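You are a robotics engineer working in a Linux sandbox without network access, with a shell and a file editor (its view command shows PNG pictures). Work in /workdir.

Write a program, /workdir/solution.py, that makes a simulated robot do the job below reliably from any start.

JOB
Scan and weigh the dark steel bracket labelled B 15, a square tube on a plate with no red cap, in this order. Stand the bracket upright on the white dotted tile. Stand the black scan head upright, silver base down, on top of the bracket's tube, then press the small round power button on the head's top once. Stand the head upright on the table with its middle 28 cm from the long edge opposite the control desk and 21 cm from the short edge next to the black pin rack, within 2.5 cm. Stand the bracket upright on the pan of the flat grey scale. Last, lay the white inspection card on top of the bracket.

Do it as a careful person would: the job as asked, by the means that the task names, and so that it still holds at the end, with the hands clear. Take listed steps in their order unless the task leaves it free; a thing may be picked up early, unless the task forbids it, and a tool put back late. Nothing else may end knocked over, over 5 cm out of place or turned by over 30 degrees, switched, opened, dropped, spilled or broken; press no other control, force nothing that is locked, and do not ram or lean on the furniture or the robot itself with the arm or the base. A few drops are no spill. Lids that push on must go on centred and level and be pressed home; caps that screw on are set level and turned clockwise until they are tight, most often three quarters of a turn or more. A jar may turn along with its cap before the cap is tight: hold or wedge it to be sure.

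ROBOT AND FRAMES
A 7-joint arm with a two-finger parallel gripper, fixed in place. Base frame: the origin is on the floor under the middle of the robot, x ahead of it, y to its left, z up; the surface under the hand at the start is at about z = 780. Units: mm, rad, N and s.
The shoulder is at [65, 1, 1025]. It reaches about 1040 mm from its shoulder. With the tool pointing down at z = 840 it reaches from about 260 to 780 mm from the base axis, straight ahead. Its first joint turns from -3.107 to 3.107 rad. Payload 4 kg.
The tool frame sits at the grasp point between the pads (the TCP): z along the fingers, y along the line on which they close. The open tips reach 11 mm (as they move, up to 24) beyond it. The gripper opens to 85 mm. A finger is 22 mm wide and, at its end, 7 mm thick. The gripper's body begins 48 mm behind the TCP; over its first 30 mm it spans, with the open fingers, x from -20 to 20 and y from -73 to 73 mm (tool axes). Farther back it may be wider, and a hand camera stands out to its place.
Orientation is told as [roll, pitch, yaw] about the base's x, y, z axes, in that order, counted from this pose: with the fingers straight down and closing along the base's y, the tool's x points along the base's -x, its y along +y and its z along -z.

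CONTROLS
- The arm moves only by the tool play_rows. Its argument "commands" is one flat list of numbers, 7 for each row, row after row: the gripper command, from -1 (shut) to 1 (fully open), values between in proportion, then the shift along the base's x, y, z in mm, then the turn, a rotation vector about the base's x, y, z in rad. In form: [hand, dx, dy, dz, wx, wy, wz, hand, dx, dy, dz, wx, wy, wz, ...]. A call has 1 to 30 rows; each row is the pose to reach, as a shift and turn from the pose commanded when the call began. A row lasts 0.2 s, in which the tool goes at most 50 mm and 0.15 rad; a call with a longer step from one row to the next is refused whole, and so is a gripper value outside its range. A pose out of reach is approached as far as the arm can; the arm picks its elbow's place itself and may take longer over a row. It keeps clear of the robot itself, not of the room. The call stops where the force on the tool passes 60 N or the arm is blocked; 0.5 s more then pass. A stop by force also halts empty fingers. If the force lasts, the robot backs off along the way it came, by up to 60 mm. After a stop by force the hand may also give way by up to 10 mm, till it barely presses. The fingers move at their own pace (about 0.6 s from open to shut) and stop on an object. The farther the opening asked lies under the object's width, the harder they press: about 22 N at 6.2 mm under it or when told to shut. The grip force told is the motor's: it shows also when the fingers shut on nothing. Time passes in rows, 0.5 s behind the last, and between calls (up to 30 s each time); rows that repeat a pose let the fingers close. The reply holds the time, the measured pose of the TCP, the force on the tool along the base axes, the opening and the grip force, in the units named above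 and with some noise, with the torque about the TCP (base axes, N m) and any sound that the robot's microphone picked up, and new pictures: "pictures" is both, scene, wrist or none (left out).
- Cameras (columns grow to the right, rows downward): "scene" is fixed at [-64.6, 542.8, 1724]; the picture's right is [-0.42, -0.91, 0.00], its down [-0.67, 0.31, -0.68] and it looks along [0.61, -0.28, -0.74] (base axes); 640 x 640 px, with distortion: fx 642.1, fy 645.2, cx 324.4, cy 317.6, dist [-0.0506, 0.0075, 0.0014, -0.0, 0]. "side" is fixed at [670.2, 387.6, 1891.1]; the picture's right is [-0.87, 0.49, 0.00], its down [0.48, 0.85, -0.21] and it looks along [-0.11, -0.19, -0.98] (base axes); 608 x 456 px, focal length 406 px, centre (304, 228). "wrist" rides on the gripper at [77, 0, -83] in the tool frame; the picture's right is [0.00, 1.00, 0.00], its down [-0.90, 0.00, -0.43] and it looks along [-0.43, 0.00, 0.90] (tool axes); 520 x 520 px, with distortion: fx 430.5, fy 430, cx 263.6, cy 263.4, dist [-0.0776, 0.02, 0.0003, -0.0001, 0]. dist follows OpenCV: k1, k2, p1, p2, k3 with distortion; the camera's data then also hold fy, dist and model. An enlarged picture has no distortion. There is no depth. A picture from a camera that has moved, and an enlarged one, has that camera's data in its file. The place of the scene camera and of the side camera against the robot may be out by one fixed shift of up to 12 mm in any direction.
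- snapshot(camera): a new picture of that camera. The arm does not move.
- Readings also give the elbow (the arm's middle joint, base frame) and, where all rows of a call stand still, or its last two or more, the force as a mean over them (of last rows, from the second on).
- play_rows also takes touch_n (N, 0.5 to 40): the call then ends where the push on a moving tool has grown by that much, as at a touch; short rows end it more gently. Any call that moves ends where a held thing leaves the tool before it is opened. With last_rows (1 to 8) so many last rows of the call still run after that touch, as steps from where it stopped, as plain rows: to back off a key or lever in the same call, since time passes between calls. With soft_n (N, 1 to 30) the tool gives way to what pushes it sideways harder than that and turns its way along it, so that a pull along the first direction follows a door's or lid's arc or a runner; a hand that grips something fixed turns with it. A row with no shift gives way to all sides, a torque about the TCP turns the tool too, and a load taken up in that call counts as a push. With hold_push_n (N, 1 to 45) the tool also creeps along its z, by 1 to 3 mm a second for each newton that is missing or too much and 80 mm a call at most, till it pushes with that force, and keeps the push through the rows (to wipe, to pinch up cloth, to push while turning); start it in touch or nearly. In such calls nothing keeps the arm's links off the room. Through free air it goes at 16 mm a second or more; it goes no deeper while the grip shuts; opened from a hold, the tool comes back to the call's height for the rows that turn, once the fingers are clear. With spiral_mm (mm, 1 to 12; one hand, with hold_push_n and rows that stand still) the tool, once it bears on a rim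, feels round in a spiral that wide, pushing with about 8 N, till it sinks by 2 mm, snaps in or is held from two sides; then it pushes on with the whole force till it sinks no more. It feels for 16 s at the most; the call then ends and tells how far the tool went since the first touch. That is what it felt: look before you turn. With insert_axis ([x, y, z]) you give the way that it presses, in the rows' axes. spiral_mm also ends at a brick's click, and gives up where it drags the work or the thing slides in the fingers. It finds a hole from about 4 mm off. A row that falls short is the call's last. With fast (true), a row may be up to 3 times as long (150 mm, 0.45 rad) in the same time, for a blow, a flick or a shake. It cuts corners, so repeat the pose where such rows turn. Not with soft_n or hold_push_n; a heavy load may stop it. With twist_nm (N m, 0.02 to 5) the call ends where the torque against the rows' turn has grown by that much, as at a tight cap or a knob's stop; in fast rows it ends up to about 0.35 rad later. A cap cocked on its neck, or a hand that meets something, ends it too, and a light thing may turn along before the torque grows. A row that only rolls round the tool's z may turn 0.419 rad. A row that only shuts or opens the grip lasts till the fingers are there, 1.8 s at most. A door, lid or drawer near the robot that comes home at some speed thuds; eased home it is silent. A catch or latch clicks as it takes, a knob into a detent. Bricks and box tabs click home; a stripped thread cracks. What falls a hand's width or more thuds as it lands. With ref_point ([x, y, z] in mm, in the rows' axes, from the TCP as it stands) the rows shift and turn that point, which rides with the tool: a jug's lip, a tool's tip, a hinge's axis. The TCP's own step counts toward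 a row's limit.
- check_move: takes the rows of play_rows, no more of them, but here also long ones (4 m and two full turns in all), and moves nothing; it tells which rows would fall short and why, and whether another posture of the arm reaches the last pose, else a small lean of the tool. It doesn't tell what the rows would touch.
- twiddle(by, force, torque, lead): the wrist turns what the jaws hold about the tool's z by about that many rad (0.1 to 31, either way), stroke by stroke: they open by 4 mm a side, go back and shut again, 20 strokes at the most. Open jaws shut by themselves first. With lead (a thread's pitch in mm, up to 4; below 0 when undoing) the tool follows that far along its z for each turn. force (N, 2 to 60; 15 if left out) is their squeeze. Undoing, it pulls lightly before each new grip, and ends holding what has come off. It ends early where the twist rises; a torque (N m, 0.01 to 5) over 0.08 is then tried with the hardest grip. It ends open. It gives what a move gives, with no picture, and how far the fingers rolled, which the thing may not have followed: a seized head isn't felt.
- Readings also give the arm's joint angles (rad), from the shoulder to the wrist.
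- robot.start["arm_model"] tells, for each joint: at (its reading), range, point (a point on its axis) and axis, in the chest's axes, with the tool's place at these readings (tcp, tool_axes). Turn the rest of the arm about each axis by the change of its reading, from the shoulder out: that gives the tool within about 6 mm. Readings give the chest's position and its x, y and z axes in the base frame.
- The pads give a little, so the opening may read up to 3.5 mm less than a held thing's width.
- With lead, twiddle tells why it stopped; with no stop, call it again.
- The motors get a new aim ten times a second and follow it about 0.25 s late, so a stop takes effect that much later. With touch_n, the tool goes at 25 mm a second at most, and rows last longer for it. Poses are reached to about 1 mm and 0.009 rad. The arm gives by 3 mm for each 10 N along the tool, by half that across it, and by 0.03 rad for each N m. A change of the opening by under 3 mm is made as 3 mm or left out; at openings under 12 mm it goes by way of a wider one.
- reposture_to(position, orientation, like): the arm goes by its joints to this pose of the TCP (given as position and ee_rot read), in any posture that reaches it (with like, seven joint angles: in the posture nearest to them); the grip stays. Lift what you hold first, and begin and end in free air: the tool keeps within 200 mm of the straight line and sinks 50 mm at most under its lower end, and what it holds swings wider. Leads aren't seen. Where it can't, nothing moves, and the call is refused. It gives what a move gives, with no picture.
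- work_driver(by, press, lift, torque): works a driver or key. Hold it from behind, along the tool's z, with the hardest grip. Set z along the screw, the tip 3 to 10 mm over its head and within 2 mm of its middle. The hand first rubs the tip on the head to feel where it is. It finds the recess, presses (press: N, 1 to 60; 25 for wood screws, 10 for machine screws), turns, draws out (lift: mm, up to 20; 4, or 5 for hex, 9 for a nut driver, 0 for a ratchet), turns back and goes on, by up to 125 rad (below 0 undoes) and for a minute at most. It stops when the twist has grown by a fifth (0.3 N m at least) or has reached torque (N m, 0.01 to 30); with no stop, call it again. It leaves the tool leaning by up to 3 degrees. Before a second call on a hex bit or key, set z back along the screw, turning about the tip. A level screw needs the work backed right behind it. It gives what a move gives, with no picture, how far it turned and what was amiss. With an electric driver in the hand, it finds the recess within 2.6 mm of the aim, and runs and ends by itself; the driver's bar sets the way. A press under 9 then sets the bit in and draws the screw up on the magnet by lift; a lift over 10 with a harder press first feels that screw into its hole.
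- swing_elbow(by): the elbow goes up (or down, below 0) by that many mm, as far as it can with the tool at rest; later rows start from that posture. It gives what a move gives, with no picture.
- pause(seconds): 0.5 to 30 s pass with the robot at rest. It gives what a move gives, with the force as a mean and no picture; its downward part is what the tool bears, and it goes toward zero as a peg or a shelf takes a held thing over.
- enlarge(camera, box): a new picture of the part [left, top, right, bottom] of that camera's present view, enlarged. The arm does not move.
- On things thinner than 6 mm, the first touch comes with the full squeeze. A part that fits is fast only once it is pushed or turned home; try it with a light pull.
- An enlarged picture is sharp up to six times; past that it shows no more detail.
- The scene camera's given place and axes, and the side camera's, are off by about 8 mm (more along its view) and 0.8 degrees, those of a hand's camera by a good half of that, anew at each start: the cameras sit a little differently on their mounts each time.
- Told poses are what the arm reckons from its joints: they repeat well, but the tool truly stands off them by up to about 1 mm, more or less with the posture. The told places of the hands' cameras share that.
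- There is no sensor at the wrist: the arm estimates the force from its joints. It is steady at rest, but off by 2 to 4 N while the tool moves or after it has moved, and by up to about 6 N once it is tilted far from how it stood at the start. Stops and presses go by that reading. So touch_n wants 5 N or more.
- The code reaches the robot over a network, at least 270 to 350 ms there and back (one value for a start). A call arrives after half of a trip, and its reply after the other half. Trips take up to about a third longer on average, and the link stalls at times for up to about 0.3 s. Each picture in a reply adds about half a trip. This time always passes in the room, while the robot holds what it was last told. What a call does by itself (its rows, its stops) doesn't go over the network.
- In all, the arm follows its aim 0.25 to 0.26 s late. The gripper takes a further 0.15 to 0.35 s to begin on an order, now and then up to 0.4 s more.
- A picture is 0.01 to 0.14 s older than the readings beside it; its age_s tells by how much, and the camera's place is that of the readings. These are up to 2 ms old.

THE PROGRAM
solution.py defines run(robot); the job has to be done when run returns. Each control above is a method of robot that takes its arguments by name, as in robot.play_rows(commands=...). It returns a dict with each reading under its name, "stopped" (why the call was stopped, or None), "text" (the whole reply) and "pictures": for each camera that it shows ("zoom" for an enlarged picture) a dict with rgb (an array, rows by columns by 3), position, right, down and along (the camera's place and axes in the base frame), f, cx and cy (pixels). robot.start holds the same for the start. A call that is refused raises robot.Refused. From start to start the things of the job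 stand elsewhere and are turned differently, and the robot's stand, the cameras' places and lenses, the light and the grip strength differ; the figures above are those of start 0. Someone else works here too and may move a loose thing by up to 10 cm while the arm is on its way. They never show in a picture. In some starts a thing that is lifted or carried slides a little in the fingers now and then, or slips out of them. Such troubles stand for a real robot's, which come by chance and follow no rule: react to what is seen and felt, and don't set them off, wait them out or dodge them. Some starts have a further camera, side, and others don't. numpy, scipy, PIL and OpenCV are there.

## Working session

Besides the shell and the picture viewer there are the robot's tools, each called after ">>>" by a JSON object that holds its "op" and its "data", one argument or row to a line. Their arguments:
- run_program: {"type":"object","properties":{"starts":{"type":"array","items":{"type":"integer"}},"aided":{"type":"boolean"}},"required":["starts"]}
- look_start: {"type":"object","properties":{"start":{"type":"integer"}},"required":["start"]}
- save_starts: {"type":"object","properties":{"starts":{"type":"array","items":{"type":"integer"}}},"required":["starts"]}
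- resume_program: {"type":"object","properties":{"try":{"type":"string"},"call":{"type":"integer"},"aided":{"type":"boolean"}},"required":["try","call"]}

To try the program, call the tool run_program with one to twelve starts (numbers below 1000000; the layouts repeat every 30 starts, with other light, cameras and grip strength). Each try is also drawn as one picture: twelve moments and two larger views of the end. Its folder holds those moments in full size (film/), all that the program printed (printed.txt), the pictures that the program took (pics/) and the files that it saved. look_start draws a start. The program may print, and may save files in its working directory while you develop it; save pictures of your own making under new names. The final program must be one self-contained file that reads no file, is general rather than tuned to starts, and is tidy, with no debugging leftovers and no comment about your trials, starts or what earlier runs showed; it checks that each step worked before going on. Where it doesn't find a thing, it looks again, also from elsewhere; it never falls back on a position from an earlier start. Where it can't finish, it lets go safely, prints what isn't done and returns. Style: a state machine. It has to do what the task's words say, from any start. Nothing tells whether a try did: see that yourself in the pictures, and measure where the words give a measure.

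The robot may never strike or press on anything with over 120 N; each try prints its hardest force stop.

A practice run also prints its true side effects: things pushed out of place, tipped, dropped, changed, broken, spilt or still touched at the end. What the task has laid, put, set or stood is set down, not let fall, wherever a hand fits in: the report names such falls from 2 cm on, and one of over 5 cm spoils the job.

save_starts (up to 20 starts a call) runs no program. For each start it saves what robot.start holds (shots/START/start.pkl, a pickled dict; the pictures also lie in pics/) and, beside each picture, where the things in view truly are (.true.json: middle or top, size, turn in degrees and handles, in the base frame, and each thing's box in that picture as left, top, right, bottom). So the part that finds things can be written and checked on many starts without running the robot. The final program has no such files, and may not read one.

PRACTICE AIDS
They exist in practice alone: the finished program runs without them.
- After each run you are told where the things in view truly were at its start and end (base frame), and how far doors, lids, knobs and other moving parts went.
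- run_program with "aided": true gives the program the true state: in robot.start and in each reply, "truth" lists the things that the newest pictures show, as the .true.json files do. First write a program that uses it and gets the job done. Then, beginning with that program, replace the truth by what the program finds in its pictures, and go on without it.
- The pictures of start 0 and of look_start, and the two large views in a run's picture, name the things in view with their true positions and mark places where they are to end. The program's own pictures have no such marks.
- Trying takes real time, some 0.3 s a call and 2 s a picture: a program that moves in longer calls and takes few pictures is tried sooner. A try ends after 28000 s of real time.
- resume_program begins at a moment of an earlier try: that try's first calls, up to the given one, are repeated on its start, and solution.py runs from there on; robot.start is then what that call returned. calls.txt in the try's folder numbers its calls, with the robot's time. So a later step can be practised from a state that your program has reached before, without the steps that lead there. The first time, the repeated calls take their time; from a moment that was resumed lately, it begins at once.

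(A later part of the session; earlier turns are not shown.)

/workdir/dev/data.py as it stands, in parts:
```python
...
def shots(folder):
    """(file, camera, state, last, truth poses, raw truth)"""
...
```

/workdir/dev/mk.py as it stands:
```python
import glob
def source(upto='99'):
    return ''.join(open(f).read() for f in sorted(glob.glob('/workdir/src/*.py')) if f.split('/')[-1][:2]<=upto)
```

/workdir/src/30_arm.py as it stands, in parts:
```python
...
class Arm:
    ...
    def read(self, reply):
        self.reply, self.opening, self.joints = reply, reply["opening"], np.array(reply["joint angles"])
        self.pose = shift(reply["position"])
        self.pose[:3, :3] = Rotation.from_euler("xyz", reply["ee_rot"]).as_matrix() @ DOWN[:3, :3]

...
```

>>> {"op": "run_program", "data": {
  "starts": [1,27,11,4],
  "aided": true
}}

```text
start 1: the program ran to its end; ended at 577 s after 218 calls; force stops 0; side effects: none; picture: runs/016_start1/film.png
truly, at the start (base frame, mm): welded bracket middle [344.0, 61.0, 815.0], turned -143.0 degrees; calibration tile middle [576.0, 48.0, 788.0], turned -163.0 degrees; black scan head middle [788.0, -83.0, 868.0], turned -90.0 degrees; scan head power button middle [807.0, -131.0, 923.0], slid to -0.0 (shut 0.0, open 2.0); welding table top top [665.0, 190.0, 780.0], turned 180.0 degrees; parts scale pan top [700.0, 242.0, 798.0], turned 180.0 degrees; index card middle [664.0, 489.0, 781.0], turned 32.0 degrees
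truly, at the end (base frame, mm): welded bracket middle [692.0, 237.0, 833.0], turned -141.0 degrees; calibration tile middle [576.0, 48.0, 788.0], turned -163.0 degrees; black scan head middle [500.0, -269.0, 868.0], turned 179.0 degrees; scan head power button middle [451.0, -288.0, 923.0], slid to -0.0 (shut 0.0, open 2.0); welding table top top [665.0, 190.0, 780.0], turned 180.0 degrees; parts scale pan top [700.0, 242.0, 798.0], turned 180.0 degrees; index card middle [696.0, 243.0, 869.0], turned -35.0 degrees; pack catch lever middle [511.0, -269.0, 964.0], turned to 0.0 degrees (shut 0.0, open 90.0); battery pack middle [538.0, -270.0, 939.0], turned 179.0 degrees; large go gauge pin middle [805.0, -230.0, 817.0], turned 180.0 degrees; large no-go gauge pin middle [805.0, -284.0, 817.0], turned -160.0 degrees; medium go gauge pin middle [805.0, -337.0, 817.0], turned -140.0 degrees
truly, parts that move: scan head power button slides from 0 (shut) to 2 (open) mm: -0 at the start, -0 to 1.4 on the way, -0 at the end; pack catch lever turns from 0 (shut) to 90 (open) degrees: 0 at the start, 0 to 0 on the way, 0 at the end; parts scale tare button slides from 0 (shut) to 2 (open) mm: -0 at the start, -0 to -0 on the way, -0 at the end; emergency stop button slides from 0 (shut) to 8 (open) mm: 0 at the start, 0 to 0 on the way, 0 at the end; reset button slides from 0 (shut) to 4 (open) mm: -0 at the start, -0 to -0 on the way, -0 at the end; far clamp lever turns from 0 (shut) to 90 (open) degrees: 0 at the start, 0 to 0 on the way, 0 at the end; hatch down button slides from 0 (shut) to 4 (open) mm: -0 at the start, -0 to -0 on the way, -0 at the end; near clamp arm turns from 0 (shut) to 55 (open) degrees: -0.3 at the start, -0.3 to -0.3 on the way, -0.3 at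 the end
The job is done.

start 27: the program ran to its end; ended at 582 s after 222 calls; force stops 0; side effects: none; picture: runs/016_start27/film.png
truly, at the start (base frame, mm): welded bracket middle [610.0, -125.0, 815.0], turned 25.0 degrees; calibration tile middle [543.0, 189.0, 788.0], turned -178.0 degrees; black scan head middle [818.0, 42.0, 868.0], turned -90.0 degrees; scan head power button middle [837.0, -6.0, 923.0], slid to -0.0 (shut 0.0, open 2.0); welding table top top [715.0, 340.0, 780.0], turned 180.0 degrees; parts scale pan top [696.0, 262.0, 798.0], turned 180.0 degrees; index card middle [560.0, 633.0, 781.0], turned -53.0 degrees
truly, at the end (base frame, mm): welded bracket middle [704.0, 265.0, 833.0], turned 23.0 degrees; calibration tile middle [543.0, 189.0, 788.0], turned -178.0 degrees; black scan head middle [552.0, -119.0, 868.0], turned -120.0 degrees; scan head power button middle [544.0, -171.0, 923.0], slid to -0.0 (shut 0.0, open 2.0); welding table top top [715.0, 340.0, 780.0], turned 180.0 degrees; parts scale pan top [696.0, 262.0, 798.0], turned -180.0 degrees; index card middle [695.0, 263.0, 869.0], turned -36.0 degrees; pack catch lever middle [557.0, -110.0, 964.0], turned to 0.0 degrees (shut 0.0, open 90.0); battery pack middle [571.0, -86.0, 939.0], turned -120.0 degrees; large go gauge pin middle [855.0, -80.0, 817.0], turned 180.0 degrees; large no-go gauge pin middle [855.0, -134.0, 817.0], turned -160.0 degrees
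truly, parts that move: scan head power button slides from 0 (shut) to 2 (open) mm: -0 at the start, -0 to 1.5 on the way, -0 at the end; pack catch lever turns from 0 (shut) to 90 (open) degrees: 0 at the start, 0 to 0 on the way, 0 at the end; parts scale tare button slides from 0 (shut) to 2 (open) mm: -0 at the start, -0 to -0 on the way, -0 at the end; emergency stop button slides from 0 (shut) to 8 (open) mm: 0 at the start, 0 to 0 on the way, 0 at the end; near clamp arm turns from 0 (shut) to 55 (open) degrees: -0.3 at the start, -0.3 to -0.3 on the way, -0.3 at the end; reset button slides from 0 (shut) to 4 (open) mm: -0 at the start, -0 to -0 on the way, -0 at the end; hatch down button slides from 0 (shut) to 4 (open) mm: -0 at the start, -0 to -0 on the way, -0 at the end; far clamp lever turns from 0 (shut) to 90 (open) degrees: 0 at the start, 0 to 0 on the way, 0 at the end
Could not stand the bracket on the tile: the bracket is not where it was seen.
Could not lay the card on the bracket: the card does not stand out over the table's edge.
The job is done.

start 11: the program ran to its end; ended at 481 s after 187 calls; force stops 0; side effects: none; picture: runs/016_start11/film.png
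truly, at the start (base frame, mm): welded bracket middle [326.0, 108.0, 815.0], turned 35.0 degrees; calibration tile middle [332.0, 254.0, 788.0], turned -159.0 degrees; black scan head middle [606.0, 88.0, 868.0], turned -90.0 degrees; scan head power button middle [625.0, 40.0, 923.0], slid to -0.0 (shut 0.0, open 2.0); welding table top top [665.0, 440.0, 780.0], turned 180.0 degrees; parts scale pan top [700.0, 449.0, 798.0], turned 180.0 degrees; index card middle [479.0, 646.0, 781.0], turned -140.0 degrees; pack catch lever middle [606.0, 99.0, 964.0], turned to 0.0 degrees (shut 0.0, open 90.0); battery pack middle [606.0, 126.0, 939.0], turned -90.0 degrees
truly, at the end (base frame, mm): welded bracket middle [696.0, 455.0, 833.0], turned 128.0 degrees; calibration tile middle [332.0, 254.0, 788.0], turned -159.0 degrees; black scan head middle [502.0, -18.0, 868.0], turned -90.0 degrees; scan head power button middle [521.0, -66.0, 923.0], slid to -0.0 (shut 0.0, open 2.0); welding table top top [665.0, 440.0, 780.0], turned 180.0 degrees; parts scale pan top [700.0, 449.0, 798.0], turned 180.0 degrees; index card middle [701.0, 448.0, 869.0], turned 175.0 degrees; pack catch lever middle [502.0, -7.0, 964.0], turned to 0.0 degrees (shut 0.0, open 90.0); battery pack middle [502.0, 20.0, 939.0], turned -90.0 degrees; medium go gauge pin middle [805.0, -87.0, 817.0], turned -140.0 degrees; large no-go gauge pin middle [805.0, -34.0, 817.0], turned -160.0 degrees; small go gauge pin middle [805.0, -140.0, 817.0], turned -120.0 degrees; large go gauge pin middle [805.0, 20.0, 817.0], turned 180.0 degrees
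truly, parts that move: scan head power button slides from 0 (shut) to 2 (open) mm: -0 at the start, -0 to 1.4 on the way, -0 at the end; pack catch lever turns from 0 (shut) to 90 (open) degrees: 0 at the start, 0 to 0 on the way, 0 at the end; near clamp arm turns from 0 (shut) to 55 (open) degrees: -0.3 at the start, -0.3 to -0.3 on the way, -0.3 at the end; parts scale tare button slides from 0 (shut) to 2 (open) mm: -0 at the start, -0 to -0 on the way, -0 at the end; emergency stop button slides from 0 (shut) to 8 (open) mm: 0 at the start, 0 to 0 on the way, 0 at the end; reset button slides from 0 (shut) to 4 (open) mm: -0 at the start, -0 to -0 on the way, -0 at the end; hatch down button slides from 0 (shut) to 4 (open) mm: -0 at the start, -0 to -0 on the way, -0 at the end; near clamp lever turns from 0 (shut) to 90 (open) degrees: 0 at the start, 0 to 0 on the way, 0 at the end
Could not stand the bracket on the tile: the bracket is not where it was seen.
The job is done.

start 4: the program ran to its end; ended at 507 s after 193 calls; force stops 0; side effects: none; picture: runs/016_start4/film.png
truly, at the start (base frame, mm): welded bracket middle [299.0, 145.0, 815.0], turned 13.0 degrees; calibration tile middle [507.0, 312.0, 788.0], turned 33.0 degrees; black scan head middle [725.0, 114.0, 868.0], turned -90.0 degrees; scan head power button middle [744.0, 66.0, 923.0], slid to -0.0 (shut 0.0, open 2.0); welding table top top [615.0, 390.0, 780.0], turned 180.0 degrees; parts scale pan top [696.0, 312.0, 798.0], turned 180.0 degrees; index card middle [465.0, 688.0, 781.0], turned 146.0 degrees; pack catch lever middle [725.0, 125.0, 964.0], turned to 0.0 degrees (shut 0.0, open 90.0); battery pack middle [725.0, 152.0, 939.0], turned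 -90.0 degrees
truly, at the end (base frame, mm): welded bracket middle [706.0, 313.0, 833.0], turned 14.0 degrees; calibration tile middle [507.0, 312.0, 788.0], turned 33.0 degrees; black scan head middle [452.0, -70.0, 868.0], turned -120.0 degrees; scan head power button middle [445.0, -121.0, 923.0], slid to -0.0 (shut 0.0, open 2.0); welding table top top [615.0, 390.0, 780.0], turned 180.0 degrees; parts scale pan top [696.0, 312.0, 798.0], turned 180.0 degrees; index card middle [697.0, 313.0, 869.0], turned 145.0 degrees; pack catch lever middle [458.0, -60.0, 964.0], turned to 0.0 degrees (shut 0.0, open 90.0); battery pack middle [471.0, -37.0, 939.0], turned -120.0 degrees; medium go gauge pin middle [755.0, -137.0, 817.0], turned -140.0 degrees; large no-go gauge pin middle [755.0, -84.0, 817.0], turned -160.0 degrees; large go gauge pin middle [755.0, -30.0, 817.0], turned 180.0 degrees; small go gauge pin middle [755.0, -190.0, 817.0], turned -120.0 degrees
truly, parts that move: scan head power button slides from 0 (shut) to 2 (open) mm: -0 at the start, -0 to 1.4 on the way, -0 at the end; pack catch lever turns from 0 (shut) to 90 (open) degrees: 0 at the start, 0 to 0 on the way, 0 at the end; parts scale tare button slides from 0 (shut) to 2 (open) mm: -0 at the start, -0 to -0 on the way, -0 at the end; emergency stop button slides from 0 (shut) to 8 (open) mm: 0 at the start, 0 to 0 on the way, 0 at the end; reset button slides from 0 (shut) to 4 (open) mm: -0 at the start, -0 to -0 on the way, -0 at the end; far clamp lever turns from 0 (shut) to 90 (open) degrees: 0 at the start, 0 to 0 on the way, 0 at the end; near clamp arm turns from 0 (shut) to 55 (open) degrees: -0.3 at the start, -0.3 to -0.3 on the way, -0.3 at the end; near clamp lever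 turns from 0 (shut) to 90 (open) degrees: 0 at the start, 0 to 0 on the way, 0 at the end
The job is done.
```

```bash
cd /workdir; python3 dev/log.py 16; python3 dev/log.py 16:1 head_into | tail -12;  python3 dev/log.py 16:27 head_into | tail -10
```

```text
== 016_start1
  MOUNT [-0.  -0.2  5.9] [-0.4  0.3  0.2] level 780.8 err [-0.5  0.6  0.9] -0.5  TABLE [ 221.  -479.   780.9] 0.0 [ 220. -480.  780.]
head_into_reach  57 158s play 4  p[787.8, -85.1, 907.9] F[5.0, -2.7, 4.8] op 80.4 34.8   [scan head (788.0, -83.0, 868.0, -92.0, 0)]
final_check   SIGHT card MISSED ['0.44', '0.44', '0.43']
The job is done.
  confirm b0.72/0.7 h0.54/0.5 h0.57/0.3 h0.53/0.4 b0.51/0.5
== 016_start11
  MOUNT [-4.2  0.3  3.7] [-0.2  0.3 -0.3] level 779.8 err [ 0.   0.7 -0.1] -0.2  TABLE [ 222.  -230.   779.9] 0.0 [ 220. -230.  780.]
bracket_to_tile  37 101s play 8  p[329.9, 110.4, 876.5] F[-0.3, -1.3, -1.6] op 85.3 0.1   [bracket (309.0, 38.0, 815.0, 38.0, 0)]
Could not stand the bracket on the tile: the bracket is not where it was seen.
head_to_bracket  75 196s play 4  p[330.2, 259.7, 990.1] F[-1.9, -3.0, -1.1] op 85.3 0.0   [scan head (330.0, 260.0, 954.0, -90.0, 0)]
The job is done.
  confirm b0.06/5.0 b0.57/1.2 h0.59/0.3 h0.52/1.8 b0.58/1.8
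== 016_start27
  MOUNT [-2.3  0.5 12.4] [0.1 0.  0.2] level 780.0 err [0.8 1.  0. ] -0.6survey   SIGHT scan head MISSED ['0.78', '0.41', '0.30']
  TABLE [ 272. -329.  780.] 0.0 [ 270. -330.  780.]
bracket_to_tile  40 110s play 8  p[603.2, -129.2, 877.9] F[0.3, 0.5, 1.7] op 85.1 0.1   [bracket (656.0, -172.0, 815.0, 22.0, 0)]
Could not stand the bracket on the tile: the bracket is not where it was seen.
head_into_reach   SIGHT scan head [816.9  42.9 780. ] err [-1.1  0.9  0. ] -0.6 ['0.45']
head_to_bracket  96 262s play 4  p[542.7, 195.0, 989.6] F[0.5, -1.0, 1.2] op 85.1 0.0   [scan head (541.0, 194.0, 955.0, -90.0, 1)]
press_button  107 292s play 22 {'touch_n': 9} p[561.6, 150.4, 1035.8] F[0.3, 1.1, 3.4] op 0.0 29.4 ['heard: click', 'stopped in row 21: the force on the tool changed by as much as was ask']  [scan head power button 1.5] [scale (696.0, 262.
Could not lay the card on the bracket: the card does not stand out over the table's edge.
final_check   SIGHT card MISSED ['0.44', '0.44', '0.44']
The job is done.
  confirm b0.09/9.2 b0.65/0.3 h0.53/1.0 h0.63/0.3 h0.58/0.6 b0.63/0.2
== 016_start4
  MOUNT [-5.5 -1.7 -4.9] [-0.   0.3  0.8] level 779.5 err [ 0.5  0.6 -0.4] 0.0  TABLE [ 173.8 -279.   779.6] 0.26 [ 170. -280.  780.]
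head_into_reach   SIGHT scan head [726.  118.6 779.6] err [ 1.   4.6 -0.4] 0.0 ['0.72']
head_into_reach   SIGHT scan head [725.3 117.6 779.6] err [ 0.3  3.6 -0.4] 0.0 ['0.81']
head_into_reach   SIGHT scan head [595.7 121.7 779.6] err [ 0.7  3.7 -0.4] -0.0 ['0.81']
head_to_bracket   SIGHT scan head [595.4 121.8 779.6] err [ 0.4  3.8 -0.4] 0.2 ['0.83']
head_to_bracket   SIGHT scan head [503.4 321.1 865.6] err [-0.6  4.1 -0.4] 0.4 ['0.81', '0.42', '0.32']
press_button   SIGHT scan head [503.5 321.  865.6] err [-0.5  4.  -0.4] 0.3 ['0.75', '0.47', '0.45']
press_button   SIGHT scan head [503.3 320.6 865.6] err [-0.7  3.6 -0.4] 0.0 ['0.74', '0.36', '0.35']
head_to_table   SIGHT scan head [503.4 321.6 865.6] err [-0.6  4.6 -0.4] 0.2 ['0.84', '0.40', '0.38']
head_to_table   SIGHT scan head [503.5 320.8 865.6] err [-0.5  3.8 -0.4] 0.6 ['0.80', '0.29', '0.25']
final_check   SIGHT card MISSED ['0.54', '0.46', '0.47']
The job is done.
  confirm b0.69/0.2 h0.64/0.6 h0.59/0.5 h0.61/0.8 b0.59/1.4
confirm scan head 0.54 0.5
 56 156s play 13 {'touch_n': 10} p[788.8, -83.5, 907.3] F[1.8, -1.6, 3.4] op 85.2 0.0
 57 158s play 4 p[787.8, -85.1, 907.9] F[5.0, -2.7, 4.8] op 80.4 34.8  [scan head (788.0, -83.0, 868.0, -92.0, 0)]
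 58 160s play 5 p[787.0, -84.7, 908.3] F[2.4, -4.3, 1.6] op 80.4 34.5
 59 165s play 21 p[659.9, -80.2, 913.2] F[5.8, -1.8, -0.3] op 74.0 33.6  [scan head (662.0, -76.0, 868.0, -122.0, 0)]
 60 168s play 8 {'touch_n': 8} p[659.4, -80.0, 913.1] F[3.8, -2.0, 1.5] op 74.0 33.1 ['touch]
 61 170s play 4 p[659.5, -80.0, 913.1] F[3.0, -1.5, 0.9] op 85.2 0.0
 62 172s play 9 p[641.1, -110.4, 951.8] F[0.5, -1.5, -0.5] op 85.2 0.0
 63 175s play 10 p[592.9, -192.0, 1087.2] F[1.4, -2.2, 1.5] op 85.2 0.0
 SEE scan head 0.86 [662.1 -75.5 780.9] -121 err [0.1 0.5 0.9] -0.7
 SIGHT scan head [662.1 -75.5 780.9] err [0.1 0.5 0.9] -0.7
  confirm 
 74 200s play 5 p[817.3, 40.8, 909.1] F[3.2, -1.6, 2.2] op 80.3 36.5
 75 206s play 26 p[634.6, 11.3, 914.2] F[7.5, 1.2, 5.6] op 74.4 32.6  [scan head (637.0, 16.0, 868.0, -120.0, 0)]
 76 208s play 5 p[612.0, 7.1, 914.0] F[6.6, 2.5, 4.9] op 73.9 31.9  [scan head (614.0, 12.0, 868.0, -120.0, 0)]
 77 210s play 9 {'touch_n': 8} p[611.6, 6.9, 913.9] F[4.4, 0.2, 0.1] op 73.9 31.5 ['touch]
 78 212s play 4 p[609.9, 7.8, 914.0] F[1.2, 0.2, -1.4] op 85.1 0.1
 79 214s play 9 p[592.7, -23.7, 951.2] F[0.1, 1.5, 1.4] op 85.1 0.0
 80 217s play 10 p[544.3, -106.0, 1086.1] F[1.6, 1.5, 1.2] op 85.1 0.0
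 SEE scan head 0.86 [615.  13.9 780. ] -120 err [1. 1.9 0. ] -0.4
 SIGHT scan head [615.  13.9 780. ] err [1. 1.9 0. ] -0.4
  confirm 
```

```bash
cd /workdir; export OMP_NUM_THREADS=1 OPENBLAS_NUM_THREADS=1
cat > dev/t12.py <<'E'
exec(open('/workdir/dev/data.py').read())
ims=[]
for run in ('16:1','16:27','16:4'):
    S=[s for s in shots(run) if s[2]=='final_check' and s[1]=='wrist'][:2]
    for s in S: ims.append(cv2.resize(cv2.imread(s[0]),(400,400)))
S=[s for s in shots('16:27') if s[2]=='survey' and s[1]=='wrist'][:2]
for s in S: ims.append(cv2.resize(cv2.imread(s[0]),(400,400)))
cv2.imwrite('/tmp/a.png',np.vstack([np.hstack(ims[:4]),np.hstack(ims[4:])]))
E
python3 dev/t12.py; python3 dev/log.py 16:27 'survey|final' | cut -c1-150
```

```text
== 016_start27
STATE survey cpu 4
 SEE scan head 0.41 [ 973.6 -209.5 780. ] 79 err [ 155.6 -251.5  0. ] 168.6
 PLAN 0.0 [-0.23] None cpu 0.1
 14 42s play 21 p[827.6, -177.1, 1090.7] F[1.0, 1.7, -0.3] op 85.1 0.1
 SEE scan head 0.30 [1081.8 -318.1 780. ] 77 err [ 263.8 -360.1  0. ] 167.5
 SIGHT scan head MISSED
 SEE scan head 0.72 [806.3 52.3 780. ] -92 err [-11.7 10.3  0. ] -2.1
 PLAN 0.0 [-1.43] None cpu 0.1
 17 53s play 18 p[725.9, 13.3, 1123.3] F[2.2, 0.1, 2.1] op 85.1 0.0
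 SEE scan head 0.75 [818.5 43.2 780. ] -90 err [0.5 1.2 0. ] -0.4
 SIGHT scan head [818.5 43.2 780. ] err [0.5 1.2 0. ] -0.4
 SEE bracket 0.60 [ 589.2 -105.9 780. ] 24 err [-12.8 22.8  0. ] -0.7
 PLAN 0.4 [-1.4] None cpu 0.1
 20 60s play 11 p[596.1, -144.5, 1071.9] F[-0.2, 2.1, 3.3] op 85.1 0.0
 SEE bracket 0.71 [ 602.9 -129.2 780. ] 25 err [ 0.8 -0.5 0. ] 0.2
 SIGHT bracket [ 602.9 -129.2 780. ] err [ 0.8 -0.5 0. ] 0.2
 SEE scale 0.75 [694. 281.8 780. ] 178 err [-2.  1.8 0. ] -1.6
 PLAN 0.0 [0.42] None cpu 0.1
 23 69s play 23 p[658.5, 266.3, 1045.6] F[0.6, 2.0, -0.7] op 85.1 0.0
 SEE scale 0.76 [697. 280. 780.] 180 err [1. 0. 0.] -0.3
 SIGHT scale [697. 280. 780.] err [1. 0. 0.] -0.3
 SEE card 0.95 [569. 633.3 780. ] 126 err [9. 0.3 0. ] -0.7
 PLAN 0.0 [0.89] None cpu 0.1
 26 76s play 15 p[514.8, 565.8, 1026.2] F[1.6, 2.3, 0.3] op 85.1 0.1
 SEE card 0.85 [561. 633.6 780. ] -53 err [1. 0.6 0. ] -0.1
 SIGHT card [561. 633.6 780. ] err [1. 0.6 0. ] -0.1
STATE final_check cpu 64
 PLAN 0.0 [0.39] None cpu 0.1
 217 571s play 21 p[643.8, 240.6, 1122.7] F[1.8, 1.3, 0.3] op 85.1 0.1
 SEE card 0.44 [690.9 328.9 868. ] -0 err [-4.1 65.9 0. ] 35.6
 SEE card 0.44 [677.3 350.4 798. ] -0 err [-17.7 87.4 -70. ] 35.8
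 SEE card 0.44 [673.7 355.8 780. ] -0 err [-21.3 92.8 -88. ] 35.9
 SIGHT card MISSED
 PLAN 0.0 [1.89] None cpu 0.1
 219 576s play 20 p[630.1, 273.4, 1119.5] F[1.0, 0.3, 0.6] op 85.1 0.0
 SEE card 0.85 [696.3 263.1 868. ] 143 err [1.3 0.1 0. ] -0.7
 SEE card 0.62 [737.8 243.5 798. ] 143 err [ 42.8 -19.5 -70. ] -0.7
 SEE card 0.50 [735. 220.5 780. ] 144 err [ 40. -42.5 -88. ] -0.4
 SIGHT card [696.2 263.1 868. ] err [1.2 0.1 0. ] -0.7
 PLAN 0.6 [1.76] None cpu 0.1
 221 582s play 16 p[545.7, -81.2, 1135.4] F[-0.1, 2.3, -0.5] op 85.1 0.0
 SEE scan head 0.68 [ 552.8 -118.7 780. ] -121 err [0.8 0.3 0. ] -0.7
 SIGHT scan head [ 552.8 -118.8 780. ] err [0.8 0.2 0. ] -0.7
The job is done.
  confirm 
```

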